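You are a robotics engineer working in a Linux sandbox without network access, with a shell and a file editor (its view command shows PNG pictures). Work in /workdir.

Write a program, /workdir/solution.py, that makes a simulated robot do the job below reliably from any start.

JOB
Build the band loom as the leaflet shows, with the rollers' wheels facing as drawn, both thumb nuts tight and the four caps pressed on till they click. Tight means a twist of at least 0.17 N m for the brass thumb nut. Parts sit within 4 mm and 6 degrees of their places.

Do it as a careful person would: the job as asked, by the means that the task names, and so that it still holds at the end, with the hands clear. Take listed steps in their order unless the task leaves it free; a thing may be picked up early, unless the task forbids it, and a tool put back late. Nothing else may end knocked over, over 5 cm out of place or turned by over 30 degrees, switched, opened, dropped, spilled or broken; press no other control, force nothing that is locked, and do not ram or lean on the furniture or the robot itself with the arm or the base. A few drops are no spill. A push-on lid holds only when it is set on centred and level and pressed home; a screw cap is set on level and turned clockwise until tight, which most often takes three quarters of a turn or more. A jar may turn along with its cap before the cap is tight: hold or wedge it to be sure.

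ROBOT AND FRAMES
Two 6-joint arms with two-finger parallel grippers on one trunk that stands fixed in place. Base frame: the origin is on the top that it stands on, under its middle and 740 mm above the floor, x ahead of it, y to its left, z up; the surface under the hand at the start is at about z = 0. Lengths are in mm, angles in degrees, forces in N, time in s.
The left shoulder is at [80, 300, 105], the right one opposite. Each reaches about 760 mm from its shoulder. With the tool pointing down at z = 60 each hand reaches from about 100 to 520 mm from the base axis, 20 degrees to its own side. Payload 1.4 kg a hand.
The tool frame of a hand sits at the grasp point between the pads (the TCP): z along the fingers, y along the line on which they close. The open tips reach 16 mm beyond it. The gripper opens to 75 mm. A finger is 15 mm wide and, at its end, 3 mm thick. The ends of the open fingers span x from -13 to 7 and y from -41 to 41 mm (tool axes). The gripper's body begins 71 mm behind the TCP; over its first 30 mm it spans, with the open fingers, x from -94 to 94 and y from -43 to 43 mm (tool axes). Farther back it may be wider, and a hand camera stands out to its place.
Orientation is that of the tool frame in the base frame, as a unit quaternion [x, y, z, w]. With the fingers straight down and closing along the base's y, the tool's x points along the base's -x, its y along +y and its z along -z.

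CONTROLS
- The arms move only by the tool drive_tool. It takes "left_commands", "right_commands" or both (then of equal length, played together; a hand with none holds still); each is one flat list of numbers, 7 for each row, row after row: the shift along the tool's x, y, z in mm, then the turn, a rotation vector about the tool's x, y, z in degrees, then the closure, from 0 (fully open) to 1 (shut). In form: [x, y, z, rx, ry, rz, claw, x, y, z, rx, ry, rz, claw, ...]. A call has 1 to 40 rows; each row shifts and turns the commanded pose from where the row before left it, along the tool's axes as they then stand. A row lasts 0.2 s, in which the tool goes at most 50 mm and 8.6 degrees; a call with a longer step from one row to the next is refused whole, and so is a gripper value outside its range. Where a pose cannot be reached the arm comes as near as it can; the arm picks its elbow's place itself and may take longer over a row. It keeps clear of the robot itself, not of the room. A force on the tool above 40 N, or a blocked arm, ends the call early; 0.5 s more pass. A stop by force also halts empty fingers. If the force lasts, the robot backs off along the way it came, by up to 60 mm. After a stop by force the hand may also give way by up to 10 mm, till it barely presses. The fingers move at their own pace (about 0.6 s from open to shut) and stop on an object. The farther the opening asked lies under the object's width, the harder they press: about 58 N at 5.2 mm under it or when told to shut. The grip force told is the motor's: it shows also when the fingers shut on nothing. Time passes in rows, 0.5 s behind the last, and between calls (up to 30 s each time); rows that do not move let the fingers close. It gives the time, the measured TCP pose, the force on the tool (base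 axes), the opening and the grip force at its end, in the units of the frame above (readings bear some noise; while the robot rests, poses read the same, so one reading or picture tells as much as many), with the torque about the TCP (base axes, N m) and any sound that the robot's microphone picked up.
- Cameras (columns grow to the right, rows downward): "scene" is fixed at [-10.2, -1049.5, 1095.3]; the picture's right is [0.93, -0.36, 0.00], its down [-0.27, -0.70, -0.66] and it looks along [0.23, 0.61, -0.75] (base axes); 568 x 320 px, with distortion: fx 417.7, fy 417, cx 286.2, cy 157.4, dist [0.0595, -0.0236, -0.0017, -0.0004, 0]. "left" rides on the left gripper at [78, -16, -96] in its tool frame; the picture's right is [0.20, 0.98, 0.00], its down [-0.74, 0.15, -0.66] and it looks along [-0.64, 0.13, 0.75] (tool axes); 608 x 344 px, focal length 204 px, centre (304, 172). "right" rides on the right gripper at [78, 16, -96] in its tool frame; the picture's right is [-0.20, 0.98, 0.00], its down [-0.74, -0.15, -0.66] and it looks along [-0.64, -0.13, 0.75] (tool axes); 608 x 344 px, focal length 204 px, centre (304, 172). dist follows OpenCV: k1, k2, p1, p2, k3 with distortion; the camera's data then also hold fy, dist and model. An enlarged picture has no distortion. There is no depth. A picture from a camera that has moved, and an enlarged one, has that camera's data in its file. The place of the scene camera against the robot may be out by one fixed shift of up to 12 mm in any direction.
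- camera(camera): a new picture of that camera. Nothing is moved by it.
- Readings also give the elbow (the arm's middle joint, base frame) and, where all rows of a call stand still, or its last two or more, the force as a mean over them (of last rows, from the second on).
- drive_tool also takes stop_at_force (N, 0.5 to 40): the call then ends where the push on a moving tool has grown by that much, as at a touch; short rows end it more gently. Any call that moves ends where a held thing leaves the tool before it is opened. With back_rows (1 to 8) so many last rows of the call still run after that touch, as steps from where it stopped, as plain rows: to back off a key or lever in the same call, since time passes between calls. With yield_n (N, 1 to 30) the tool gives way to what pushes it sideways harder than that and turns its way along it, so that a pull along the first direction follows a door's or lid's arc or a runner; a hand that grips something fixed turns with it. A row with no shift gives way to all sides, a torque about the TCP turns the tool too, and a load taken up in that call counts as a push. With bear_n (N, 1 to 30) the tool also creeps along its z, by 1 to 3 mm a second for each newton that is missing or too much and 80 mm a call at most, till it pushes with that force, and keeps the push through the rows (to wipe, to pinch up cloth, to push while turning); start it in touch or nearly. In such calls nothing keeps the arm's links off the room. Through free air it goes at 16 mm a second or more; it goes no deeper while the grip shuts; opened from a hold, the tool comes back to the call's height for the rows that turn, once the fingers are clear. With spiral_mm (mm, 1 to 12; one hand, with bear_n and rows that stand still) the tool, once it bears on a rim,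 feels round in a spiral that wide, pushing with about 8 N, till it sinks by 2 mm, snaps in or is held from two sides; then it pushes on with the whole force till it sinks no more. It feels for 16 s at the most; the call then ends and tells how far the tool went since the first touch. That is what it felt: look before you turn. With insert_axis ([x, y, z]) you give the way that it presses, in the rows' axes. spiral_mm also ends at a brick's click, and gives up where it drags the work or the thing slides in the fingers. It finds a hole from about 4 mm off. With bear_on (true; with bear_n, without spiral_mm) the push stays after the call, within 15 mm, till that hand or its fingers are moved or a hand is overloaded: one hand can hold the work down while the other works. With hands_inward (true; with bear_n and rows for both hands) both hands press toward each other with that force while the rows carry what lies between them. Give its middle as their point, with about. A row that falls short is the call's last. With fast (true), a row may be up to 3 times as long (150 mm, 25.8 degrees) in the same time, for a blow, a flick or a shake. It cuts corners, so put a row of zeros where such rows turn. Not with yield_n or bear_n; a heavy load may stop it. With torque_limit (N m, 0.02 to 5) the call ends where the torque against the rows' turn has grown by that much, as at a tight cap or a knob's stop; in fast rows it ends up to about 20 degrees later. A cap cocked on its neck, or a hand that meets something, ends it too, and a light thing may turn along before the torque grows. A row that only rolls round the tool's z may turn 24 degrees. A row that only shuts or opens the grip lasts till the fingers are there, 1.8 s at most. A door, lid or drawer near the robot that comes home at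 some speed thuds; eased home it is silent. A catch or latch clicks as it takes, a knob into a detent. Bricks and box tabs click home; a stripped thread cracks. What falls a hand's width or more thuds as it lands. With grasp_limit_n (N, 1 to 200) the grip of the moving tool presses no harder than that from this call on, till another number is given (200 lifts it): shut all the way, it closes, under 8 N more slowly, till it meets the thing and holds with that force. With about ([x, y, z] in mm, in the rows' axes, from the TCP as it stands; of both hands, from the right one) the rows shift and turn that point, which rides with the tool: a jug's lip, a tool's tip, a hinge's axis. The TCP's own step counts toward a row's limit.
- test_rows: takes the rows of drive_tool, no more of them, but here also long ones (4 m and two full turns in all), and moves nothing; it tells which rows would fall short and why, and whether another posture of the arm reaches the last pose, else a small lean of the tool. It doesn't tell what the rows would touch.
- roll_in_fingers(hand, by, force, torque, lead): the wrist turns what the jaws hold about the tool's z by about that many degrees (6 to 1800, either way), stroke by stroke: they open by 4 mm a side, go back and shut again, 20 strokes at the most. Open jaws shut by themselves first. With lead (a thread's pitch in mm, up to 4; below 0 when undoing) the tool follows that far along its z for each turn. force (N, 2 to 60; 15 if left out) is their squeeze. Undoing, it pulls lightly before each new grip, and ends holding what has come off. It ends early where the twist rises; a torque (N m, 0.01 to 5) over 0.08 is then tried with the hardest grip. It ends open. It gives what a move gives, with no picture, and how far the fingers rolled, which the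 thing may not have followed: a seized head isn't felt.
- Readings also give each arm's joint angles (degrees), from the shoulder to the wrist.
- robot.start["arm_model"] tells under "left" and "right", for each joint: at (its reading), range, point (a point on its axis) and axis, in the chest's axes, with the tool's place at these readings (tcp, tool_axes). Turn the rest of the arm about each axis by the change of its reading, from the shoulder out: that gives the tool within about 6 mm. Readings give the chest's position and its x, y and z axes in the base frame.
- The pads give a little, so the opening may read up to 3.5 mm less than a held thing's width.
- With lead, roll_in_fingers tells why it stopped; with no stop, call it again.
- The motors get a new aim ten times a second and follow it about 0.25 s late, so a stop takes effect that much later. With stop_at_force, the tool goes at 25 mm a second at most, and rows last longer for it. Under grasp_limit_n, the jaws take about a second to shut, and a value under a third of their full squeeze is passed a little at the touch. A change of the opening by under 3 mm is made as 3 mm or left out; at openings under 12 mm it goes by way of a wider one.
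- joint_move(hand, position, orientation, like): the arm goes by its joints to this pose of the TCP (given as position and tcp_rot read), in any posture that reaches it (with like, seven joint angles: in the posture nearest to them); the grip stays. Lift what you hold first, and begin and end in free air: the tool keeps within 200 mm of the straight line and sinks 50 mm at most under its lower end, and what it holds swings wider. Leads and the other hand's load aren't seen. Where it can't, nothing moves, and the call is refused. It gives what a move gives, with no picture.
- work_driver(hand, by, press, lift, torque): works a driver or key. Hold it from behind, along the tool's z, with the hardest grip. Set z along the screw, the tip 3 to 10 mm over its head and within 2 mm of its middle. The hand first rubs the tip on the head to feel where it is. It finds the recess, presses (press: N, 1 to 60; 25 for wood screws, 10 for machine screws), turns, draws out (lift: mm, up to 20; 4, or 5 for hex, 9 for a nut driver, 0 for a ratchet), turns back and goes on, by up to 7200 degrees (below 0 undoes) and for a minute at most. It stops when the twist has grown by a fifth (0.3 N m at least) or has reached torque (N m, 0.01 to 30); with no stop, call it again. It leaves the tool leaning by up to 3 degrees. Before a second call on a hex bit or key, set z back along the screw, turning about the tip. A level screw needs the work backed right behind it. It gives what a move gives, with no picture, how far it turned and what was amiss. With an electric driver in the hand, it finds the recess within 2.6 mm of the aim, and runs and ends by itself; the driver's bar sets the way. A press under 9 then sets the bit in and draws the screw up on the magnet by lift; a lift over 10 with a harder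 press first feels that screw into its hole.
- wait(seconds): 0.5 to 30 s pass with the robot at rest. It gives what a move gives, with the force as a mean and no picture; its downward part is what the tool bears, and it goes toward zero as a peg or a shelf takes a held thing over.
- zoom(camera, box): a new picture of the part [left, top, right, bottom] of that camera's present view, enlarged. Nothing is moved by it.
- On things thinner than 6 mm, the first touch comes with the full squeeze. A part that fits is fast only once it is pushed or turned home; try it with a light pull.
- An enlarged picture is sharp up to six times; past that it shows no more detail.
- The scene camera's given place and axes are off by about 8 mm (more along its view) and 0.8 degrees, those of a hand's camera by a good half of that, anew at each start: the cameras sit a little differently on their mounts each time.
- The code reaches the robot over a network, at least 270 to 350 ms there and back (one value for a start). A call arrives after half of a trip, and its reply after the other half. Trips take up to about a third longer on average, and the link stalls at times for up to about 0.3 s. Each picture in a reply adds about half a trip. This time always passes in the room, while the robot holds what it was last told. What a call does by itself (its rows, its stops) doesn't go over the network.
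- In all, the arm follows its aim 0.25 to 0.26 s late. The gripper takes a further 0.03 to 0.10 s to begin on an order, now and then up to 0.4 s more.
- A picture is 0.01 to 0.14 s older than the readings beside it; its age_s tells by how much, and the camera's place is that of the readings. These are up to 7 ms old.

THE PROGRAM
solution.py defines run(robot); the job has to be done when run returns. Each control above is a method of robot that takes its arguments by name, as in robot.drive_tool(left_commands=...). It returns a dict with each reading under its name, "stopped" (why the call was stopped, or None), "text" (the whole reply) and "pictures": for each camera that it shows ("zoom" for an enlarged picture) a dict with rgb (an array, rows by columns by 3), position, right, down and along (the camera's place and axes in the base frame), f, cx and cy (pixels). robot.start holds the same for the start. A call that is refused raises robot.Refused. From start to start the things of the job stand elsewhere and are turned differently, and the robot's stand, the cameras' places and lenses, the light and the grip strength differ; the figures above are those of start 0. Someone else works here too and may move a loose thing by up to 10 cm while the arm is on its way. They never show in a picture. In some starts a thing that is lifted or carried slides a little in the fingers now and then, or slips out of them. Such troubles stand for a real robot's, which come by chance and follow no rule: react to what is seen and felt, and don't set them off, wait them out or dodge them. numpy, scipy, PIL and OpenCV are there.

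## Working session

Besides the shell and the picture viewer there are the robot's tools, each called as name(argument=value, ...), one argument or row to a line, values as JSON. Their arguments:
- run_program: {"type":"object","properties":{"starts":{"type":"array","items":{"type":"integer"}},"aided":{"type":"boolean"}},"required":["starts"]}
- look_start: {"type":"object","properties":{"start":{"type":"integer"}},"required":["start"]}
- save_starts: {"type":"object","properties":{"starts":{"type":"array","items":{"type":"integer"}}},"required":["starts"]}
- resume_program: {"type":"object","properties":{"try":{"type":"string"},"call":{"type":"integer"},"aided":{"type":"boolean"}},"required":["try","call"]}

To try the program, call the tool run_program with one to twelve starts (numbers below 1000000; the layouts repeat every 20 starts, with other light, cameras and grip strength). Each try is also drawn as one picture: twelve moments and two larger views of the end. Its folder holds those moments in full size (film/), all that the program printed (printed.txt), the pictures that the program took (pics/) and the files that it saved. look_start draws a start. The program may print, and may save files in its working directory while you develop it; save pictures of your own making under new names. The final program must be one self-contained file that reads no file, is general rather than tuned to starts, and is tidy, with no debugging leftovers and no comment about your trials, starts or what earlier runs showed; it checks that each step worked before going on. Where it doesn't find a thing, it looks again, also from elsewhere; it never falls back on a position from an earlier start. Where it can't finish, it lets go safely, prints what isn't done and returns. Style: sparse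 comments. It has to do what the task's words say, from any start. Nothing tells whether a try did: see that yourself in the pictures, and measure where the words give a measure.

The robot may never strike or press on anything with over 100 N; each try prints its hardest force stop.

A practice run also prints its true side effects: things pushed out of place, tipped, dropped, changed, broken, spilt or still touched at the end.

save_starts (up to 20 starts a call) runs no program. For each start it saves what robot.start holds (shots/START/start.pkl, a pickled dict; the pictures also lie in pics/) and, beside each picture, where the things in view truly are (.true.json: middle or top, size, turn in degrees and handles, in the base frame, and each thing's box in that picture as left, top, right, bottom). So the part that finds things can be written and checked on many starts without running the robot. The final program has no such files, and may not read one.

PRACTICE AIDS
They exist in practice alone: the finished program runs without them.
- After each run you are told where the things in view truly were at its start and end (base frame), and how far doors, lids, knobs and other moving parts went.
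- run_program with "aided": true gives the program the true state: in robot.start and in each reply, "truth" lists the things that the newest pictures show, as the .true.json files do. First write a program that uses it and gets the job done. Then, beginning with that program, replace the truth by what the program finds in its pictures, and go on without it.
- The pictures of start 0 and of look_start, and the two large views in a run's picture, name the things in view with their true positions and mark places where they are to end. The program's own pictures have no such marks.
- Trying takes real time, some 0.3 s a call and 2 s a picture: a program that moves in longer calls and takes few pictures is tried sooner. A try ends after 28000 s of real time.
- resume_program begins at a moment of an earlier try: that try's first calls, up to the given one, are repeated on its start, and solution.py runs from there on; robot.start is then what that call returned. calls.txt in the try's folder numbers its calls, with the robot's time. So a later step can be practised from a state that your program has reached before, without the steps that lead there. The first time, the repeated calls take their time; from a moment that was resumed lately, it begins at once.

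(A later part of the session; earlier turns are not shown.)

```bash
cd /workdir && ls && wc -l src/*.py && cat tools/build.py && cat tools/dev.sh && cat solution.py
```

```text
dev
pics
runs
shots
solution.py
src
start0
tools
view
   222 src/a_geom.py
   300 src/b_vision.py
   137 src/c_parts.py
   347 src/d_arm.py
   143 src/e_find.py
   343 src/f_shop.py
   190 src/g_plan.py
   260 src/h_hand.py
   286 src/i_job.py
  2228 total
"""src/*.py -> solution.py without the log calls"""
import ast,glob,re,sys
src='\n\n'.join(open(f).read() for f in sorted(glob.glob('/workdir/src/*.py')))
lines=src.split('\n'); tree=ast.parse(src); drop=set()
def islog(s): return isinstance(s,ast.Expr) and isinstance(s.value,ast.Call) and getattr(s.value.func,'id','')=='log'
for node in ast.walk(tree):
    for field in ('body','orelse','finalbody'):
        body=getattr(node,field,None)
        if isinstance(body,list) and body:
            logs=[s for s in body if islog(s)]
            assert len(logs)<len(body),('only log in block at',body[0].lineno,lines[body[0].lineno-1])
            for s in logs: drop|=set(range(s.lineno-1,s.end_lineno))
out='\n'.join(l for i,l in enumerate(lines) if i not in drop)
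assert not re.search(r'(?<![\w.])log\(',out)
compile(out,'solution.py','exec')
open(sys.argv[1] if len(sys.argv)>1 else '/workdir/solution.py','w').write(out); print(len(out.split('\n')),'lines')
#!/bin/bash
# dev.sh            -> whole job with logging;  dev.sh RUN/cN [True] -> go on from a checkpoint
if [ -z "$1" ]; then body="go(robot)"; else body="go_on(robot,'$1',trouble=${2:-False})"; fi
printf "exec(open('/workdir/dev/rt.py').read())\ndef run(robot): $body\n" > /workdir/solution.py
exec(open('/workdir/dev/rt.py').read())
def run(robot): go(robot)
```

```bash
cd /workdir && cat src/d_arm.py
```

```text
class Trouble(Exception):
    """A step did not work; the job looks again and tries anew."""


class Stopped(Trouble):
    """The robot ended a move early."""


class Refusal(Trouble):
    """The robot did not take a call."""


class BaseMoved(Trouble):
    """The loom's base is not where it was last seen."""


class View:
    """Pictures from one place of a hand's camera, the most enlarged first."""

    def __init__(self, hand, pictures):
        self.hand, self.pictures, self.q, self.way = hand, pictures, hand.q, hand.way
        self.gripper = gripper_shape(round(hand.opening))

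    @property
    def camera(self):
        return self.hand.arm.tool(self.q, self.way) @ self.hand.mount

    def outline(self, picture, solids, T):
        """The pixels that these solids cover, at the pose T in the camera's frame."""
        mask = np.zeros(picture.size[::-1], np.uint8)
        for _, corners in solids:
            P = apply(T, corners)
            if (P[:, 2] > 5).sum() > 2:
                pixels = np.clip(picture.project(P[P[:, 2] > 5]), -1e4, 1e4)
                cv2.fillConvexPoly(mask, cv2.convexHull(np.rint(pixels * 8).astype(np.int32)), 1, shift=3)
        return mask

    def blind(self, picture):
        """The pixels that the gripper covers, and the picture's rim."""
        mask = self.outline(picture, self.gripper.solids, inv(self.hand.mount))
        mask[:2] = mask[-2:] = mask[:, :2] = mask[:, -2:] = 1
        return cv2.dilate(mask, np.ones((1 + 2 * int(picture.f / 90),) * 2)) > 0

    def toned(self, picture, tone):
        """The pixels whose redness, blueness and brightness lie within these bounds."""
        rgb = cv2.GaussianBlur(picture.rgb, (0, 0), 0.7) / self.hand.white + 0.02
        values = np.log(np.dstack([rgb[..., ::2] / rgb[..., 1:2], rgb.max(2)]))
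        return cv2.inRange(values, *np.transpose(tone).astype(float)) > 0

    def hidden(self, things=()):
        """A test for points in the camera's frame that the fingers or these things cover."""
        mount, camera = self.hand.mount, self.camera
        covers = [(self.gripper, mount, 1.5)] + [(shape, inv(T) @ camera, 1.5) for shape, T in things]
        return lambda P: np.any([shape.hides(T[:3, 3], apply(T, P), grow) for shape, T, grow in covers], axis=0)


class Hand:
    """One arm. It keeps track of the commanded joint angles and leads them by the joints' friction."""
    FRICTION = np.array([0.22, 0.55, 0.55, 0.28, 0.44, 0.37])
    STIFFNESS = np.array([1400, 1400, 1400, 220, 250, 200])  # N mm for a degree

    def __init__(self, robot, name):
        start = robot.start
        self.robot, self.name, self.side = robot, name, 1 if name == "left" else -1
        self.chain = Chain(start["arm_model"][name], np.array(start["chest position"]))
        self.arm = Kinematics(self.chain)
        self.q, self.way = np.delete(start[name + "_joint angles"], 2), np.zeros(6)
        self.clicked = False
        self.read(start)
        self.cmd, self.synced, self.claw = self.q, False, 0.0
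        self.load = self.hold = self.in_tool = None
        self.mount = self.told_mount = inv(self.chain.fk(self.q)) @ camera_pose(start["pictures"][name])
        self.white = np.ones(3)

    @property
    def tool(self):
        return self.arm.tool(self.q, self.way)

    def pass_through(self, q):
        self.way, self.q = np.clip(self.way + (q - self.q) / 0.15, -1, 1), q

    def read(self, reply):
        told = np.delete(reply[self.name + "_joint angles"], 2)
        q = self.chain.ik(pose(reply[self.name + "_position"], self.chain.fk(told)[:3, :3]))
        self.pass_through(told if q is None or abs(q - told).max() > 1 else q)
        self.opening = reply[self.name + "_opening"]
        self.force, self.torque = (np.array(reply[self.name + k]) for k in ("_wrist_force", "_ft_torque"))

    def call(self, control, **arguments):
        """Calls the robot and listens for a cap's click."""
        try:
            reply = getattr(self.robot, control)(**arguments)
        except self.robot.Refused as refusal:
            raise Refusal(str(refusal)) from None
        self.clicked |= bool(re.search(r"heard:.*(snap|click)", reply["text"]))
        return reply

    def sync(self):
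        """Sets the robot's command, which creeps away over many rows, to the one kept here."""
        T = self.chain.fk(self.cmd)
        with contextlib.suppress(Refusal):
            self.read(self.call("joint_move", hand=self.name, position=T[:3, 3].tolist(), like=np.insert(self.cmd, 2, 0).tolist(),
                                orientation=Rotation.from_matrix(T[:3, :3]).as_quat().tolist()))
            self.synced = True

    def steps(self, commands):
        """The robot's rows for these commanded joint angles."""
        poses, claw = [self.chain.fk(q) for q in (self.cmd, *commands)], float(np.clip(self.claw, 0, 1))
        return {self.name + "_commands": [v for A, B in zip(poses, poses[1:]) for v in (*untwist(inv(A) @ B).round(4).tolist(), claw)]}

    def folded(self, q):
        """Whether the hand comes so near its own shoulder that it may meet the arm."""
        return q[2] > 126 + 0.6 * max(0, 65 - q[3])

    def reaches(self, path):
        """Asks the robot, where there is doubt, whether the arm stays clear of itself along this path."""
        count = max(2, 30 // len(path))
        rows = [q + np.array((0, -1.5, 1.2, 0, 0, 0)) * min(1, norm(q - self.q) / 15)
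                for a, b in zip(path, path[1:]) for q in np.linspace(a, b, count + 1)[1:]]
        if not any(self.folded(q) for q in (path[0], *rows)):
            return True
        text = self.call("test_rows", **self.steps([*np.linspace(self.cmd, path[0], 9)[1:], *rows]))["text"]
        short = re.search(r"fall short: row ([\d, ]+)", text)
        return not short or max(map(int, re.findall(r"\d+", short[1]))) <= 8 + (norm(path[0] - self.q) < 1)

    def send(self, commands, **options):
        """Plays commanded joint angles, one set a row."""
        for first in range(0, len(commands), 40):
            batch, lag = commands[first:first + 40], self.q
            reply = self.call("drive_tool", **self.steps(batch), **options)
            for q in batch[:-1] if not reply["stopped"] else ():
                lag = np.clip(lag, q - self.FRICTION, q + self.FRICTION)
                self.pass_through(lag)
            self.read(reply)
            self.cmd = batch[-1]
            if reply["stopped"] or "out of reach" in reply["text"]:
                self.cmd, self.synced = self.q, "now the measured one" in reply["text"]
                raise Stopped(reply["stopped"] or "out of reach")

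    def rows(self, path, step, turn=7.0):
        """Joint angles along a path, no more than step mm and turn degrees apart."""
        rows = []
        for a, b in zip(path, path[1:]):
            poses = [self.chain.fk(a + (b - a) * t) for t in np.linspace(0, 1, 5)]
            far, angle = 4 * np.max([gap(A, B) for A, B in zip(poses, poses[1:])], axis=0)
            count = int(np.ceil(max(far / step, angle / turn, abs(b - a).max() / (1.3 * turn), 0.01)))
            rows += [a + (b - a) * (k + 1) / count for k in range(count)]
        return rows

    def led(self, rows):
        """The commands that make the joints follow these rows in spite of their friction."""
        commands, last, lead = [], self.q, np.clip(self.cmd - self.q, -self.FRICTION, self.FRICTION)
        for q in rows:
            moving = abs(q - last) > 0.04
            lead, last = np.where(moving, np.sign(q - last) * self.FRICTION, lead), np.where(moving, q, last)
            commands.append(last + lead)
        return commands

    def bearing(self, q):
        """How far the command must lie beyond each joint for a push of one newton straight down."""
        return -np.degrees(self.chain.fk(q)[2, :3] @ self.chain.jacobian(q)[:3]) / self.STIFFNESS

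    def follow(self, path, step=36.0, opening=None, turn=6.0, push=0, **options):
        if not self.synced:
            self.sync()
        commands = [q + push * self.bearing(q) if push else q for q in self.led(self.rows([self.q, *path], step, turn))]
        if opening is not None:
            self.claw = 1 - opening / 75
        self.send(self.rows([self.cmd, *commands], 46, 8.3), **options)

    def leaning(self, T):
        """T, leant outward about the TCP as far as the stop of the wrist and the arm's length ask."""
        across = np.cross(T[:3, 3] - self.chain.foot, Z)
        for _ in range(8):
            q = self.arm.angles(T)
            lean = 3 if q is None or q[2] < 26 else 0.6 * (q[3] - 86)
            if lean < 0.18:
                break
            T = pose(T[:3, 3], rot(across / norm(across), lean) @ T[:3, :3])
        return T

    def angles(self, T):
        T = self.leaning(T)
        q = self.arm.angles(T, self.way)
        if self.chain.margin(q) < -3:
            raise Trouble("out of reach")
        return self.arm.angles(T, np.clip(self.way + (q - self.q) / 0.15, -1, 1))

    def line(self, T, step=12.0, **options):
        """Moves the true tool straight to T."""
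        start = self.tool
        count = int(np.ceil(max(gap(start, T)[0] / min(step, 20), gap(start, T)[1] / 5, 0.01)))
        self.follow([self.angles(blend(start, T, (k + 1) / count)) for k in range(count)], step * 1.3, **options)

    def lead_to(self, goal):
        """How far the commands must lie beyond these angles to bring the resting joints there."""
        error, lag = goal - self.q, self.cmd - self.q
        seen = np.clip(abs(lag), 0.6 * self.FRICTION, 2.2 * self.FRICTION)
        lead = np.sign(error) * np.where(lag * error > 0, seen, np.minimum(seen, self.FRICTION))
        return np.where(abs(error) > 0.025, lead, 0.8 * lag - error)

    def settle(self, T, mm=0.6, degrees=0.4, tries=4):
        """Corrects the free tool till it rests at T."""
        for _ in range(tries):
            far, angle = gap(self.tool, T)
            if far < mm and angle < degrees:
                return True
            goal = self.angles(T)
            wrist = np.r_[0, 0, 0, (abs(goal - self.q) < degrees / 3)[3:]].astype(bool)
            goal = np.where(wrist, self.q, goal)
            J = self.chain.jacobian(goal)[:3, :3]
            goal[:3] += np.linalg.solve(J, (inv(self.arm.tool(goal, self.way)) @ T)[:3, 3] * wrist.any())
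            q = goal + self.lead_to(goal)
            self.send(self.rows([self.cmd, q], 12) + [q])
        return gap(self.tool, T)[0] < mm

    def relax(self):
        """Takes the push off whatever the tool bears on."""
        if self.synced:
            self.send(self.rows([self.cmd, self.q], 6) + [self.q])
        else:
            self.sync()

    def set_opening(self, opening):
        self.claw = 1 - opening / 75
        self.send([self.cmd])

    def holds(self, width):
        return -4 < self.opening - width < 2.5

    def slide(self):
        """How far the held part could slide down and still be held."""
        top = apply(self.tool @ self.in_tool, self.load.kind.shape.corners())[:, 2].max()
        return np.clip(top - self.tool[2, 3] + 4, 0, 40) * (self.load.kind in (POST, COMB, PACK))

    def slid(self, drop, turn=0):
        """How the held part would sit in the tool, had it slid down so far and turned so between the pads."""
        return shifted(pose(R=rot(Y, turn)) @ self.in_tool, -drop * self.tool[2, :3] * (1, 0, 1))

    def frame(self, points):
        """The box of the camera's picture round these points, if that is worth enlarging."""
        P = apply(inv(self.tool @ self.mount), points)
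        pixels = P[:, :2] / np.maximum(P[:, 2:], 10) * FOCAL + PICTURE / 2
        low, high = np.clip(pixels.min(0), 0, PICTURE), np.clip(pixels.max(0), 0, PICTURE)
        size = PICTURE * np.clip(((high - low + 16) / PICTURE).max(), 0.2, 1)
        corner = np.clip((low + high - size) / 2, 0, PICTURE - size)
        return [int(v) for v in (*corner, *(corner + size))] if size[0] < 0.8 * PICTURE[0] else None

    def look(self, points=None):
        """Takes the whole picture and an enlarged one round these points; anew if the hand moved in between."""
        box = None if points is None else self.frame(points)
        for _ in range(3):
            data = [self.call("zoom", camera=self.name, box=box)["pictures"]["zoom"]] if box else []
            data.append(self.call("camera", camera=self.name)["pictures"][self.name])
            if gap(camera_pose(data[0]), camera_pose(data[-1]))[0] < 0.5:
                break
        q = self.chain.ik(camera_pose(data[-1]) @ inv(self.told_mount))
        if q is not None and abs(q - self.q).max() < 5:
            self.pass_through(q)
        return View(self, [Picture(d) for d in data])

    def fit_mount(self):
        """Finds how the camera truly sits, from the outline of the open fingers."""
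        view = self.look(apply(self.tool, block((6,), (-55, 55), (15, -40))))
        spread = adjoint(self.told_mount) @ np.diag([2.5, 2.7, 5, 0.3, 0.3, 0.3])
        fit = Fit(view.pictures, finger_edges(self.opening), inv(self.told_mount), spread)
        if fit.score > 0.6:
            self.mount = inv(fit.pose)
        return fit.score > 0.6


class Obstacles:
    """Convex solids in the world, and the clearance that an arm has from them."""

    def __init__(self, things):
        planes, boxes = [], []
        for shape, T in things:
            for faces, corners in shape.solids:
                normal, corners = faces[:, :3] @ T[:3, :3].T, apply(T, corners)
                planes.append(np.c_[normal, faces[:, 3] - normal @ T[:3, 3]])
                boxes.append((corners.min(0), corners.max(0)))
        self.planes, self.boxes = planes, np.array(boxes)

    def distance(self, points, limit=25.0, table=True):
        least = min(limit, points[:, 2].min()) if table else limit
        near = (self.boxes[:, 0] < points.max(0) + limit) & (self.boxes[:, 1] > points.min(0) - limit)
        for k in np.flatnonzero(near.all(1)):
            outside = np.maximum(self.boxes[k, 0] - points, points - self.boxes[k, 1]).max(1)
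            close = outside < least
            if close.any():
                faces = (points[close] @ self.planes[k][:, :3].T + self.planes[k][:, 3]).max(1)
                least = min(least, np.maximum(faces, outside[close]).min())
        return least

    def cover(self, camera, points):
        """The share of these points that the solids hide from a camera at this pose."""
        ends = np.r_[points, [camera[:3, 3]]]
        near = (self.boxes[:, 0] < ends.max(0)) & (self.boxes[:, 1] > ends.min(0))
        return blocked([self.planes[k] for k in np.flatnonzero(near.all(1))], camera[:3, 3], points).mean()

    def clearance(self, hand, q, points):
        """points ride with the tool; the forearm and wrist are added as a row of balls."""
        joints, T = hand.chain.frames(q + hand.arm.zero)
        joints = apply(hand.arm.foot, joints)
        balls = np.r_[np.linspace(joints[2], joints[3], 5), joints[4:5]]
        return min(self.distance(apply(hand.arm.foot @ T @ hand.arm.seat, points)), self.distance(balls, 70) - 45)

    def along(self, hand, path, points, wanted, give_up):
        """By how much a path falls short of the wanted clearance, which narrows toward tight ends."""
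        rows = [path[0]] + hand.rows(path, 14, 4)
        ends = [self.clearance(hand, q, points) - 1.5 for q in (path[0], path[-1])]
        worst = 0.0
        for k in sorted(range(len(rows)), key=lambda k: k % 4):
            need = min(wanted, ends[0] + 2 * k, ends[1] + 2 * (len(rows) - 1 - k))
            room = self.clearance(hand, rows[k], points)
            worst = max(worst, need - room if room > min(3, *ends) else wanted)
            if worst >= give_up:
                break
        return worst

    def route(self, hand, start, goal, points, wanted=16.0):
        """A joint path that lifts the hand, and swerves, as far as needed."""
        best = (np.inf, None)
        for path in itertools.islice(detours(hand, start, goal), 400):
            short = self.along(hand, path, points, wanted, min(best[0], wanted))
            if short < min(best[0], wanted) and not hand.reaches(path):
                continue
            if short <= 0:
                return path
            best = min(best, (short, path), key=lambda v: v[0])
        if best[0] > wanted - 6:
            raise Trouble("no free way")
        return best[1]


def detours(hand, start, goal):
    """Joint paths from start to goal, the plainest first."""
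    random, back = np.random.default_rng(0), np.eye(6)[1]
    for a, b in sorted(itertools.product((0, 6, 13, 22, 34), repeat=2), key=lambda ab: sum(ab) + 0.1 * max(ab)):
        yield [start] + [start - a * back] * (a > 0) + [goal - b * back] * (b > 0) + [goal]
    lifted = [[hand.arm.angles(hand.leaning(shifted(hand.arm.tool(q), h * Z))) for h in (10, 40, 80)] for q in (start, goal)]
    while True:
        a, b = (poses[random.integers(3)] for poses in lifted)
        a, b = (end if hand.chain.margin(q) < 1 else q for q, end in ((a, start), (b, goal)))
        via = a + (b - a) * random.beta(0.6, 0.6, 6) + random.normal((0, -8, 0, -8, 0, 0), (8, 12, 12, 15, 8, 20))
        if hand.chain.margin(via) > 3:
            yield [start, a, via, b, goal]
```

```bash
cd /workdir && cat src/g_plan.py
```

```text
# Where the pads may take each kind of part: their middle, the line they close on, the width there and a cost.
HOLDS = {
    BAR: [((0, y, z), axis, width, abs(y) / 8) for y in (0, -16, 16, -32, 32) for z, axis, width in ((3, X, 22), (0, Z, 12))],
    NUT: [(rot(Z, a) @ (0, y, 2.6), rot(Z, a) @ X, 25, abs(y)) for a in range(0, 180, 15) for y in (0, 3.5, -3.5)],
    POST: [((0, 0, 0), Y, 12, 0), ((0, 0, -8), X, 50, 3)],
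    CAP: [((0, 0, 4), Y, 22, 0), ((0, 0, 4), X, 32, 1), ((0, 0, 13), X, 32, 6)],
    COMB: [((0, y, z), X, 8, abs(y) / 10 + (z - 5) / 15) for y in (0, -18, 18) for z in (5, 20)],
    PACK: [((0, 0, 8), Y, 12, 0), ((0, 0, 18), Y, 12, 1), ((0, 0, 8), X, 58, 6)],
    **{kind: [((0, y, 0), X, width, abs(y + 6) / 12) for y in (-6, -22, 10, 22)] for kind, width in ((GREEN, 26), (RED, 32))},
}
# For parts that lie hemmed in: how far askew the fingers may close, and how far they may stay behind the pads' middle.
MAKESHIFTS = {BAR: ((0, 11), (25, 4), (-25, 4), (45, 4), (-45, 4)), CAP: ((0, 11), (22, 4), (-22, 4)), NUT: ((0, 12),)}
FINGERTIP = block((-6, 7), (0,), (15.5,))


class Grip:
    """A hand's pose in the frame of the part that it holds. Closing askew, it first turns the part on the table."""

    def __init__(self, hand, kind, T, width, askew=None):
        self.hand, self.pose, self.width, self.merit = hand, T, width, 0.0
        self.askew, self.approach = askew is not None, T if askew is None else askew
        self.opening = min(75, width + 16 + 0.8 * gap(T, self.approach)[1])
        self.stand_off = 38 - apply(inv(T), kind.shape.corners())[:, 2].min()


def nut_grip(hand, tilt):
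    return Grip(hand, NUT, backed(pose(2.6 * Z, rot(Y, tilt) @ DOWN), 12.4), 25)


def tool_poses(kind, T, floor, skew, behind):
    """The ways in which a tool may stand on a part at T with its tips over the floor: (cost, pose, width, pose askew)."""
    for centre, axis, width, cost in HOLDS[kind]:
        axis = T[:3, :3] @ axis
        if abs(axis[2]) > 0.25 or skew and (width != 22 or abs(centre[1]) > 20):
            continue
        down = axis * axis[2] - Z
        for y, tilt in itertools.product((axis, -axis), range(-56, 57, 8)):
            z = rot(y, tilt) @ down / norm(down)
            tool = pose(apply(T, centre), np.c_[np.cross(y, z), y, z])
            back = max(behind, (apply(tool, FINGERTIP)[:, 2].min() - floor - 2) / z[2])
            askew = inv(T) @ backed(pose(tool[:3, 3], rot(Z, skew) @ tool[:3, :3]), back) if skew else None
            if back < 12.5:
                extra = abs(tilt) / 16 + (tilt / 32) ** 2 + abs(skew) / 3 + (behind - 4) / 4
                yield cost + extra, inv(T) @ backed(tool, back), width, askew


class Planner:
    """Chooses the hand, the grip and, if one grip can't do it, a place to set the part down on the way."""

    def __init__(self, shop, part, step, coming=()):
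        self.shop, self.part, self.kind = shop, part, part.kind
        self.goal, self.rise = shop.base @ step.goal, step.entry + 18
        self.obstacles, self.sweeps = {hand: shop.obstacles(hand, part, True, coming) for hand in shop.hands}, {}

    def sweep(self, hand, tilt, rise):
        """How far a hand, tilted so, can turn the nut at the goal in one stroke, and the yaw at which it begins."""
        if (hand, tilt, rise) not in self.sweeps:
            grip, places = nut_grip(hand, tilt), [flat(*self.goal[:3, 3], -10 * k) for k in range(36)]
            free = [self.ease(grip, T, 8) > -3 for T in places] * 2 + [False]
            runs = sorted(((free.index(False, k) - k, k) for k in range(36) if free[k]), reverse=True)
            count, k = next((run for run in runs if self.ease(grip, places[run[1]], rise) > -3), (0, 0))
            self.sweeps[hand, tilt, rise] = min(200, 10 * count - 20), -10 * k
        return self.sweeps[hand, tilt, rise]

    def turning_grip(self, hands):
        """The grip that turns the nut best: (grip, span, yaw)."""
        hand, tilt = max(itertools.product(hands, (0, 8, 16, 24, -8, -16, -24)), key=lambda v: self.sweep(*v, 8)[0] - 3 * abs(v[1]))
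        return nut_grip(hand, tilt), *self.sweep(hand, tilt, 8)

    def ease(self, grip, T, rise=24, least=-np.inf, graze=0):
        """Zero if the grip has all the room it wants at a part at T and up to rise above; less if it is tight, or -inf."""
        hand, tool, obstacles = grip.hand, T @ grip.pose, self.obstacles[grip.hand]
        at = hand.arm.angles(tool)
        margin = hand.chain.margin(at)
        if margin >= 2:
            margin = min(margin, hand.chain.margin(hand.arm.angles(shifted(tool, rise * Z))))
        ease = -max(0, 9 - margin) * 0.6
        if margin < 2 or ease <= least:
            return -np.inf
        before = hand.arm.angles(hand.leaning(backed(tool, grip.stand_off)))
        if hand.chain.margin(before) < 1:
            return -np.inf
        points = gripper_points(round(grip.opening))
        tips = points[:, 2] > 5
        room = obstacles.clearance(hand, at, points[~tips])
        shut = gripper_points(round(grip.width))
        if room < 2.5:
            return -np.inf
        rub = max(0, 0.5 - obstacles.clearance(hand, at, np.r_[points[tips], shut[shut[:, 2] > -15]]))
        if rub > graze:
            return -np.inf
        room = min(room, obstacles.clearance(hand, before, gripper_points(75)))
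        ease -= max(0, 8 - room) * 0.8 + 3 * hand.folded(at) + 3 * (rub + graze)
        if room < 2.5 or ease <= least:
            return -np.inf
        if hand.folded(at) and not hand.reaches([before, at, hand.arm.angles(hand.leaning(shifted(tool, 42 * Z)))]):
            return -np.inf
        return ease

    def blindness(self, hand, tool, points):
        """The cost of other things hiding these points from the hand's camera."""
        return 12 * max(0, self.obstacles[hand].cover(tool @ hand.mount, points) - 0.25)

    def swings_free(self, grip, T):
        """Whether a part at T meets nothing as the fingers turn it."""
        things, turned = Obstacles(self.shop.things(self.part)), T @ grip.approach @ inv(grip.pose)
        corners = self.kind.shape.corners()
        return all(things.distance(apply(blend(T, turned, t), corners) + 2 * Z, table=False) > 1 for t in (0.5, 1))

    def grips(self, T, graze=0):
        """The grips for a part at T, the best first; makeshift ones if there is no good one, grazing ones if there is none."""
        found, bottom = [], apply(T, self.kind.shape.corners())[:, 2].min()
        floor = max(bottom, self.shop.floor(T[:3, 3]))
        T = shifted(T, min(floor - bottom, 5) * Z)
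        for skew, behind in ((0, 4), *MAKESHIFTS.get(self.kind, ())):
            poses = tool_poses(self.kind, T, min(floor, bottom + 5), skew, behind)
            for (cost, G, width, askew), hand in itertools.product(poses, self.shop.hands):
                grip = Grip(hand, self.kind, G, width, askew)
                cost += 3 * sum(other.hand is hand and max(gap(other.approach, grip.approach)) < 6 for other in self.part.tried)
                grip.merit = self.ease(grip, T @ grip.approach @ inv(G), graze=graze) - cost
                if grip.merit > -np.inf and (not skew or self.swings_free(grip, T)):
                    grip.merit -= self.blindness(hand, backed(T @ grip.approach, grip.stand_off - 8), self.kind.top(T))
                    found.append(grip)
            if not skew and any(grip.merit > -10 for grip in found):
                break
        return sorted(found, key=lambda grip: -grip.merit) if found or graze else self.grips(T, 2)

    def placing(self, grip, T, final, least=-np.inf):
        """The easiest way to set a gripped part at T or a pose that looks the same: (ease, pose)."""
        best = (least, None)
        if final and self.kind is NUT:
            tilt = 8 * round(np.degrees(np.arcsin(grip.pose[2, 0])) / 8)
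            span, yaw = self.sweep(grip.hand, tilt, self.rise) if abs(tilt) <= 32 and grip.pose[2, 2] < 0 else (0, 0)
            yaw -= yaw_of(grip.pose @ inv(nut_grip(grip.hand, tilt).pose))
            return (span / 40 - 5, flat(*T[:3, 3], yaw)) if span > 50 else best
        for twin in self.kind.twins:
            tool = T @ twin @ grip.pose
            if tool[2, 2] < -0.5 and abs(tool[2, 1]) < (0.15 if self.kind in (GREEN, RED) else 0.4):
                cost = gap(tool, self.part.pose @ grip.pose)[1] / 120 + (1 + tool[2, 2]) * 2
                cost += 8 * (final and self.kind is CAP and grip.width > 25)  # fingers at its ends may land on the post
                ease = self.ease(grip, T @ twin, self.rise if final else 24, best[0] + cost) - cost
                if final and ease > best[0]:
                    lift = (self.rise - 14) * Z
                    ease -= self.blindness(grip.hand, shifted(tool, lift), self.kind.foot(shifted(T, lift)))
                best = max(best, (ease, T @ twin), key=lambda v: v[0])
        return best

    def direct(self, grips, T, final):
        """The best of these grips for carrying the part to T: (merit, grip, pose)."""
        best = (-np.inf, None, None)
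        for grip in grips:
            if grip.merit > best[0]:
                ease, place = self.placing(grip, T, final, best[0] - grip.merit)
                if place is not None and grip.merit + ease > best[0]:
                    best = (grip.merit + ease, grip, place)
        return best

    def free_spots(self):
        """Clear places on the table, first those that both hands reach best."""
        spots = grid((150, 450), (-260, 200), 20)
        ring = np.c_[circle(1, 16), np.zeros(16)] * np.ptp(self.kind.shape.corners(), axis=0).max() / 2
        rated = []
        for spot in spots:
            room = self.obstacles[self.shop.left].distance(spot + np.r_[ring, ring / 2] + 8 * Z, 45, False)
            near, far = sorted(norm(spot - hand.arm.foot[:3, 3] - hand.chain.foot) for hand in self.shop.hands)
            rated += [(2 * room - far, spot)] * bool(room > 15 and near > 215)
        return [spot for _, spot in peaks(rated, 60, 3)]

    def stations(self):
        """For each free spot, the poses in which the part may be set down there."""
        rests = self.kind.rests[:1] if tilt_of(self.part.pose) < 120 or self.kind is not CAP else self.kind.rests[1::2]
        for spot in self.free_spots():
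            yield [flat(*spot, yaw) @ rest for rest in rests for yaw in range(0, 360, 30)
                   if yaw == 0 or self.kind is not NUT and (yaw < 180 or self.kind in (GREEN, RED) or rest[2, 2] < 0.5)]

    def choose(self, grips, final=True):
        """The first move toward the goal with one of these grips: (grip, where the part goes, whether that is the goal)."""
        merit, grip, place = self.direct(grips if final else [], self.goal, True)
        best = (merit + (12 if self.kind is COMB else 5), grip, place, True)
        for poses in self.stations() if best[0] < 0 else ():
            for T in poses:
                merit, grip, place = self.direct(grips, T, False)
                if merit > best[0]:
                    onward = self.grips(T)
                    merit += self.direct(onward, self.goal, True)[0] if T[2, 2] > 0.5 else max([g.merit for g in onward], default=-np.inf)
                    best = max(best, (merit, grip, place, False), key=lambda v: v[0])
            if best[0] > -6:
                break
        log("plan", self.kind.name, self.part.pose[:3, 3].round(), best[1] and (best[1].hand.name, "final" if best[3] else best[2][:2, 3].round(), round(float(best[0]), 1), round(180 - tilt_of(best[1].pose)), best[1].width))
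        return best[1:]
```

```bash
cd /workdir && cat src/i_job.py && cat dev/t32.py && cat dev/rt.py
```

```text
class Step:
    """A step of the leaflet. The part begins to go in at entry above its place, is in below inside, and is aimed depth under it."""

    def __init__(self, kind, place, entry, inside=6, depth=8):
        self.kind, self.goal, self.entry, self.inside, self.depth = kind, pose(place), entry, inside, depth
        self.part, self.done = None, False


def leaflet():
    return [Step(BAR, (-66, 0, 70.7), 21, 2.5),
            *[Step(NUT, (*at, 81.5), 9.8, 8.2, 1) for at in STUDS],
            *[Step(POST, (*at, 53.3), 16.7) for at in POST_SLOTS],
            Step(GREEN, (-135, 0, 65.3), 49, 4), Step(RED, (135, 0, 65.3), 49, 4),
            *[Step(CAP, (*at, 100.1), 8.7, 5.6, 2) for at in POST_SLOTS],
            Step(COMB, (*COMB_SLOT, 45.6), 17.4), Step(PACK, (*CARD_SLOT, 35.6), 17.4)]


class Builder(Handler):
    """Works through the leaflet and puts right what goes wrong on the way."""
    TIGHT = 0.5  # N m as read; about 0.1 of that is the wrist's own friction

    def __init__(self, robot):
        super().__init__(robot)
        self.steps, self.step, self.latest = leaflet(), None, None

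    def turn(self, hand, T, axis, first, last, **options):
        """Swings the tool clockwise about an upright axis; it is at T where the angle is zero."""
        angles = np.linspace(first, last, 1 + int(np.ceil(abs(last - first) / 7)))[1:]
        hand.follow([hand.angles(flat(*axis, -a) @ pose(-axis) @ T) for a in angles], turn=7.8, **options)

    def screw_stroke(self, hand, T, axis, span, seating):
        """One stroke on the held nut: (how far it turned, whether it is tight). The push keeps the base from turning along."""
        turned = 0
        if not seating:
            try:
                self.turn(hand, T, axis, 0, span, push=3, torque_limit=0.35)
                return span, False
            except Stopped as stop:
                log("stop", stop)
                return np.clip(wrap(yaw_of(T @ inv(hand.tool)) - span / 2) + span / 2, 0, span), False
        while turned < span:
            turned += 10
            self.turn(hand, T, axis, turned - 10, turned, push=13)
            log("  twist", turned, hand.torque, (hand.cmd - hand.q)[5], hand.force)
            if hand.torque[2] > self.TIGHT and (hand.cmd - hand.q)[5] * hand.side < -2.2:
                return turned, True
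        return turned, False

    def start_nut(self, step, stroke, span):
        """Gives the nut that the hand has put on its stud its first turn, and leaves it there."""
        hand, part = stroke.hand, step.part
        part.goal = shifted(step.goal, stroke.height() * Z)
        self.screw_stroke(hand, shifted(stroke.T, stroke.height() * Z), (stroke.T @ hand.in_tool)[:3, 3], span, False)
        self.let_go(hand, hand.hold)

    def screw(self, step):
        """Turns the nut down its stud till it is tight."""
        part, heights, turned = step.part, [], np.inf
        grip, span, yaw = Planner(self, part, step).turning_grip(self.hands)
        log("turning", grip.hand.name, 180 - tilt_of(grip.pose), span, yaw)
        if span < 30:
            raise Trouble("the nut is out of reach")
        hand, T = grip.hand, flat(*self.place_of(part)[:3, 3], yaw) @ grip.pose
        self.park(self.hands[hand is self.left])
        self.travel(hand, hand.angles(backed(T, grip.stand_off)), 44)
        self.sight_fitted(hand, part)
        hand.line(shifted(flat(*self.place_of(part)[:3, 3], yaw) @ grip.pose, 5 * Z))
        for _ in range(4500 // span):
            hand.sync()
            measured, seen = self.sight_fitted(hand, part)
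            heights.append(measured[2, 3] - step.goal[2, 3])
            if norm((measured - step.goal)[:2, 3]) > 3 or len(heights) * span > 900 and heights[-1] > 5.6:
                part.pose, part.goal = seen, None
                raise Trouble("the nut has not taken the thread")
            part.goal, axis = shifted(step.goal, heights[-1] * Z), seen[:3, 3]
            T = flat(*axis, yaw) @ grip.pose
            hand.settle(T, 1.2, 1.0, 3)
            hand.set_opening(0)
            if not hand.holds(25):
                raise Trouble("the fingers missed the nut")
            turned, tight = self.screw_stroke(hand, T, axis, span, heights[-1] < (1.8 if turned < span else span / 360 + 0.2))
            if tight:
                return self.let_go(hand, grip)
            hand.relax()
            hand.set_opening(44)
            self.turn(hand, shifted(T, 5 * Z), axis, turned, 0)
        raise Trouble("the nut does not get tight")

    def fetch(self, step):
        """Takes a part for this step in a grip that can build it in, if need be by way of the table."""
        for _ in range(4):
            loose = [p for p in self.parts if p.kind is step.kind and p.goal is None and not p.lost]
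            loose.sort(key=lambda p: (p is not step.part, apply(inv(self.base), p.pose[:3, 3])[0]))
            for part in loose:
                planner = Planner(self, part, step)
                grip, T, final = planner.choose(planner.grips(part.pose))
                if grip:
                    break
            else:
                for part in loose:
                    part.lost = True
                raise Trouble(f"no {step.kind.name} is within reach")
            step.part, goal = part, inv(self.base) @ T
            self.pick(part, grip)
            if final:
                return grip.hand, goal, planner
            self.set_down(grip.hand, T)
        raise Trouble(f"no good grip on the {step.kind.name}")

    def make_room(self):
        """Moves those caps to a free spot that the posts and rollers would wall in."""
        for part in [p for p in self.parts if p.kind is CAP and not p.lost]:
            step = max((s for s in self.steps if s.kind is CAP), key=lambda s: gap(self.base @ s.goal, part.pose)[0])
            later = Planner(self, part, step, [(s.kind.shape, self.base @ s.goal) for s in self.steps
                                               if s.kind in (POST, GREEN, RED, CAP) and s is not step])
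            merit = max([grip.merit for grip in later.grips(part.pose) if not grip.askew], default=-np.inf)
            grips = Planner(self, part, step).grips(part.pose) if merit < -6 else []
            log("room", part.pose[:3, 3], merit, grips and grips[0].merit)
            if grips and grips[0].merit > merit + 3:
                grip, T, _ = later.choose(grips, False)
                if grip:
                    self.pick(part, grip)
                    self.set_down(grip.hand, T)

    def put_in(self, step):
        hand, goal, planner = self.fetch(step)
        part, stroke = step.part, self.insert(hand, goal, step)
        if step.kind is NUT:
            tilt = 8 * round(np.degrees(np.arcsin(hand.hold.pose[2, 0])) / 8)
            return self.start_nut(step, stroke, planner.sweep(hand, tilt, planner.rise)[0])
        part.goal = goal
        self.let_go(hand, hand.hold)
        if not self.sits(hand, step, 0.8):
            part.lost = True
            raise Trouble(f"the {part.kind.name} does not seem to sit right")

    def sits(self, hand, step, least):
        """Whether the step's part is seen to sit as it should; if not, it counts as loose again."""
        part, goal = step.part, step.part.goal
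        measured, seen = self.sight_fitted(hand, part, least)
        if step.kind is CAP:
            right = any(hand.clicked for hand in self.hands)
        elif step.kind is NUT:
            right = norm((measured - goal)[:2, 3]) < 3
        else:
            right = norm((measured - goal)[:2, 3]) < 3 and (measured - goal)[2, 3] < 3 and gap(measured, goal)[1] < 4.5
        if not right:
            part.pose, part.goal = seen, None
        return right

    def work(self, step):
        if step.kind is POST and not any(s.done for s in self.steps if s.kind is POST):
            self.make_room()
        if not step.part or step.part.goal is None:
            self.put_in(step)
        if step.kind is NUT:
            self.screw(step)
        step.done = True

    def nearest_hands(self, part):
        """Gives one hand after the other, the nearer first, with the other one out of the way."""
        for hand in sorted(self.hands, key=lambda hand: -hand.side * (part.pose[1, 3] + 40)):
            self.park(self.hands[hand is self.left])
            yield hand

    def found_in_place(self, step):
        """Whether the step's lost part has ended up at its place, be it right or askew."""
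        part, place, hand = step.part, self.base @ step.goal, next(self.nearest_hands(step.part))
        if norm((place - part.pose)[:2, 3]) > 40:
            return False
        self.go_see(hand, part.kind.top(place))
        part.goal, part.lost = step.goal, False
        with contextlib.suppress(Trouble):
            self.sits(hand, step, 0.72)
        return not part.lost

    def find(self, part):
        """Looks for a lost part, first round the place where it was last known."""
        centre = part.pose[:3, 3] * (1, 1, 0)
        for radius in (120, 240, 900):
            cells = np.r_[TABLE, centre + grid((-100, 100), (-100, 100), 25, 10)]
            cells = cells[norm((cells - centre)[:, :2]) < radius]
            for hand in self.nearest_hands(part):
                views, cells = self.survey(hand, cells, 4)
                found = self.detect(part.kind, views, part.kind.rests) or self.comb_through(part.kind, views, centre, min(radius, 300))
                if found:
                    part.pose = self.inspect(hand, part.kind, found[0]) if len(part.kind.rests) > 1 else found[0]
                    part.lost = False
                    return self.fence()
        raise Trouble(f"the {part.kind.name} is lost")

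    def free_hand(self, hand):
        """Draws a hand clear. It keeps hold only of a part that is still loose."""
        part = hand.load
        if part and part.kind is CAP and hand.clicked:
            part.goal = self.step.goal
        if part and part.goal is None and not hand.holds(hand.hold.width):
            part.pose, part.lost, hand.load = hand.tool @ hand.in_tool, True, None
        hand.relax()
        if hand.load and part.goal is None:
            hand.line(shifted(hand.tool, np.clip(135 - self.load_points(hand)[:, 2].min(), 10, 60) * Z))
        elif hand.tool[2, 3] < 150 and abs(hand.q - PARKED).max() > 3:
            hand.load = None
            hand.set_opening(min(75, hand.opening + 16) if hand.claw == 1 else hand.opening)
            hand.line(backed(hand.tool, 30))

    def put_away(self, hand):
        """Sets the held part down on a free spot; by feel if it can't be seen how it sits in the fingers."""
        part = hand.load
        planner = Planner(self, part, self.step)
        with contextlib.suppress(Trouble):
            self.sight_load(hand.look(self.load_points(hand)))
            grip = Grip(hand, part.kind, inv(hand.in_tool), hand.hold.width)
            for T in itertools.chain(*planner.stations()):
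                place = planner.direct([grip], T, False)[2]
                if place is not None:
                    return self.set_down(hand, place)
        self.free_hand(hand)
        if hand.load:
            spot = min(planner.free_spots(), key=lambda spot: norm(spot - hand.chain.foot))
            T = flat(*spot[:2], 18, yaw_of(hand.tool) - 180) @ pose(R=DOWN)
            self.travel(hand, hand.angles(shifted(T, 110 * Z)))
            with contextlib.suppress(Stopped):
                hand.line(T, stop_at_force=14)
            part.pose, part.lost = hand.tool @ hand.in_tool, True
            self.let_go(hand, hand.hold)

    def recover(self, trouble):
        """Frees both hands and finds what has gone astray."""
        for hand in self.hands:
            self.free_hand(hand)
        if isinstance(trouble, BaseMoved):
            hand = self.left if self.left.load else self.right
            self.park(self.hands[hand is self.left])
            self.find_base(hand)
        for hand in self.hands:
            if hand.load:
                self.put_away(hand)
        for part in [p for p in self.parts if p.lost and (p.kind is self.step.kind or p is self.latest)]:
            if not (part is self.step.part and self.found_in_place(self.step)):
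                self.find(part)
        for hand in self.hands:
            if hand.folded(hand.q):
                self.park(hand)

    def finish(self):
        """Lets go of everything and takes the hands away."""
        for hand in self.hands:
            with contextlib.suppress(Trouble):
                self.free_hand(hand)
                if hand.load:
                    self.put_away(hand)
            for _ in range(3):
                with contextlib.suppress(Trouble):
                    self.park(hand)

    def build(self):
        for step in [step for step in self.steps if not step.done]:
            self.step, trouble = step, None
            for _ in range(14):
                try:
                    if trouble:
                        self.recover(trouble)
                    self.work(step)
                    log("DONE", step.kind.name)
                    log("checkpoint", self, self.steps)
                    break
                except Trouble as error:
                    log("TROUBLE", error)
                    log("checkpoint", self, self.steps)
                    trouble = error
            else:
                raise trouble


def run(robot):
    builder = Builder(robot)
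    try:
        builder.start_up()
        log("checkpoint", builder, builder.steps)
        builder.build()
    except Trouble as trouble:
        print("Stopped:", trouble)
    builder.finish()
    missing = [step.kind.name for step in builder.steps if not step.done]
    print("Not done: " + ", ".join(missing) if missing else "The loom is built.")
"""kinematic dry run of the whole job on recorded layouts: t32.py scenes... (N = cached scene, run/cN = checkpoint); SEED env perturbs the arms"""
exec(open('/workdir/dev/replay.py').read())
class FakeRobot:
    def __init__(s,st): s.start=pickle.load(open(f'/workdir/shots/{st}/start.pkl','rb'))
def scene(a):
    if '/' in a: return state(a)
    w=Builder(FakeRobot(int(a))); c=pickle.load(open(f'/workdir/view/scene{a}.pkl','rb')); K={k.name:k for k in STOCK}
    w.calibration=Calibration([h.arm for h in w.hands],BASES[int(a)]); w.rack,w.board=c['rack'],c['board']; w.parts=[Part(K[n],T) for n,T in c['parts']]; w.fence()
    for h in w.hands: h.q=np.array([-45,-18,98,72,90,0.])
    return w
BASES=pickle.load(open('/workdir/view/bases.pkl','rb'))
def travel(self,hand,q,opening=None):
    points=gripper_points(round(max(hand.opening,opening or 0)))
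    if hand.load: c=apply(hand.in_tool,hand.load.kind.shape.corners()); points=np.r_[points,c,c-hand.slide()*hand.tool[2,:3]]
    try: p=self.obstacles(hand).route(hand,hand.q,q,points); self.s+='~'*(len(p)==5)
    except Trouble: self.s+='[NOWAY]'
    hand.q=q
Builder.travel=travel
Hand.reaches=lambda self,path: max(q[2] for q in path)<149
def dry(w,tag):
    t0=time.time(); o=[]
    w.steps=leaflet()
    def pick(part,grip): w.latest=part; o.append('early%s%s'%(tuple(part.pose[:2,3].round().astype(int).tolist()),grip.hand.name[0]))
    def set_down(hand,T): w.latest.pose=T
    w.pick,w.set_down=pick,set_down
    for step in w.steps:
        if step is w.steps[3]: w.make_room()
        w.s=step.kind.name[:3]+':'; done=False
        for _ in range(4):
            for part in sorted([p for p in w.parts if p.kind is step.kind and p.goal is None],key=lambda p:(p is not step.part,apply(inv(w.base),p.pose[:3,3])[0])):
                pl=Planner(w,part,step); grip,T,final=pl.choose(pl.grips(part.pose))
                if grip: break
            else:
                w.s+='NONE'+str([tuple(p.pose[:2,3].round().astype(int).tolist()) for p in w.parts if p.kind is step.kind and p.goal is None]); break
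            hand=grip.hand; step.part=part; w.s+='%s%d%s'%(hand.name[0].upper(),round(180-tilt_of(grip.pose)),'w' if grip.width!=HOLDS[step.kind][0][2] else '')
            try:
                w.park(w.hands[hand is w.left]); w.travel(hand,hand.angles(backed(part.pose@grip.approach,grip.stand_off)),75); w.s+="s"*grip.askew
                hand.q=hand.angles(part.pose@grip.approach); hand.load,hand.in_tool,hand.opening=part,inv(grip.pose),grip.width; hand.q=hand.angles(shifted(hand.tool,(40+hand.slide())*Z))
                w.travel(hand,hand.angles(shifted(T@grip.pose,((step.entry if final else 5)+max(25,12+hand.slide()))*Z)))
                hand.q=hand.angles(backed(T@grip.pose,grip.stand_off))
            except Trouble as e: w.s+='[%s]'%e
            hand.load,hand.opening,part.pose=None,grip.opening,T
            if final: break
            w.s+='>'
        if step.kind is NUT: g,span,_=pl.turning_grip(w.hands); w.s+='(%s%d)'%(g.hand.name[0],span)
        part.goal=step.goal; o.append(w.s)
    print(tag,'%.0fs'%(time.time()-t0),' '.join(o),flush=True)
if __name__=='__main__':
  for a in sys.argv[1:]:
    w=scene(a)
    if os.environ.get('SEED'):
        r=np.random.default_rng([int(os.environ['SEED']),sum(map(ord,a))])
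        for h in w.hands: h.arm.set(r.normal(size=30)*0.8)
    dry(w,a)
# runtime helpers for dev solutions
import sys,os,glob,pickle,time,types,copyreg; sys.path.insert(0,'/workdir/dev')
import devlog, numpy as np, cv2
np.set_printoptions(precision=2,suppress=True,linewidth=170)
def source(names=None):
    return '\n\n'.join(open(f).read() for f in sorted(glob.glob('/workdir/src/*.py')) if names is None or os.path.basename(f)[0] in names)
_log=[None,0,None]
def log(*a,show=None):
    if _log[0] is None: _log[0]=open('log.txt','w')
    n=_log[2].n if _log[2] else 0
    if a[0]=='checkpoint' and len(a)>2: return checkpoint(a[1],'c%d'%n,steps=a[2])
    if a[0]=='TROUBLE': print(n,a[1])
    print(n,*[round(float(v),2) if isinstance(v,(float,np.floating)) else v for v in a],file=_log[0],flush=True)
    if show:
        view,fit=show; os.makedirs('fits',exist_ok=True); name='fits/%04d.jpg'%n
        if _log[1] is None or _log[1]==0 or _log[1][0] is not view: _log[1]=(view,[np.ascontiguousarray(p.rgb[:,:,::-1]).astype('u1') for p in view.pictures],0)
        for p,im in zip(view.pictures,_log[1][1]):
            e=fit.shape.seen_from(inv(fit.pose)[:3,3]); P=apply(fit.pose,e[:,0]); ok=P[:,2]>10
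            if fit.hidden and len(P): ok&=~fit.hidden(P)
            for u,v in p.project(P[ok]):
                if abs(u)<1e4 and abs(v)<1e4: cv2.circle(im,(int(round(u*16)),int(round(v*16))),13,(255,0,0) if len(fit.shape.solids)>=len(BASE.solids) and np.ptp(fit.shape.corners()[:,0])>300 else (0,0,255),-1,cv2.LINE_AA,4)
        cv2.imwrite(name,np.hstack([cv2.resize(i,(608,344)) for i in _log[1][1]]),[1,92])
built=types.ModuleType('built'); sys.modules['built']=built; built.log=log
exec(compile(source(),'built','exec'),built.__dict__)
globals().update({k:v for k,v in built.__dict__.items() if not k.startswith('__')})
def _kind(name): return {k.name:k for k in STOCK}[name]
_kind.__module__='built'; _kind.__qualname__='_kind'; built._kind=_kind
copyreg.pickle(Kind,lambda k:(_kind,(k.name,)))
def wrap_robot(robot,first=0):
    _log[2]=devlog.Logged(robot,first); return _log[2]
def checkpoint(job,name,**extra):
    r=job.left.robot; views=job.views; job.views=[]
    for h in job.hands: h.robot=None
    pickle.dump((r.n,job,extra),open(name+'.pkl','wb'))
    for h in job.hands: h.robot=r
    job.views=views
def restore(robot,path):
    n,job,extra=pickle.load(open('/workdir/runs/'+path+'.pkl','rb')); r=wrap_robot(robot,n)
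    for h in job.hands: h.robot=r
    patch(job); job.steps=extra['steps']
    return r,job,extra
def off(hand,T): return untwist(inv(T@hand.in_tool)@hand.tool@hand.in_tool)
def spiral(hand,n=15,mm=3):
    try: hand.send([hand.cmd]*3,bear_n=n,spiral_mm=mm,insert_axis=(hand.tool[:3,:3].T@-Z).round(4).tolist())
    except Stopped as e: log('stopped',e)
    log('  text',[l for l in hand.text.split('\n') if not l.startswith(('left','right_','right j','chest'))])
    hand.synced=False
def wiggle(hand,T,depth,radius,rows=16,per=8,yaw=0):
    cmds=[hand.arm.angles(shifted(T,np.r_[radius*min(1,(k+1)/4,(rows-1-k)/4)*circle(1,per)[k%per],-depth])@pose(R=rot(T[2,:3],yaw*np.sin(k*1.3)*(k<rows-2)))) for k in range(rows)]
    hand.send(hand.rows([hand.cmd,cmds[0]],12)+cmds[1:])

def go(robot): built.run(wrap_robot(robot))
def go_on(robot,path,trouble=False):
    robot,w,e=restore(robot,path)
    try:
        if trouble: w.step=[s for s in e['steps'] if not s.done][0]; w.recover(Trouble(''))
        w.build()
    except Trouble as t: print('Stopped',t)
    w.finish()

def patch(w):
    if not hasattr(w,'room'): w.room=np.zeros((0,3))
    if not hasattr(w,'latest'): w.latest=None
    for p in w.parts:
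        if not hasattr(p,'tried'): p.tried=[]
    return w
```

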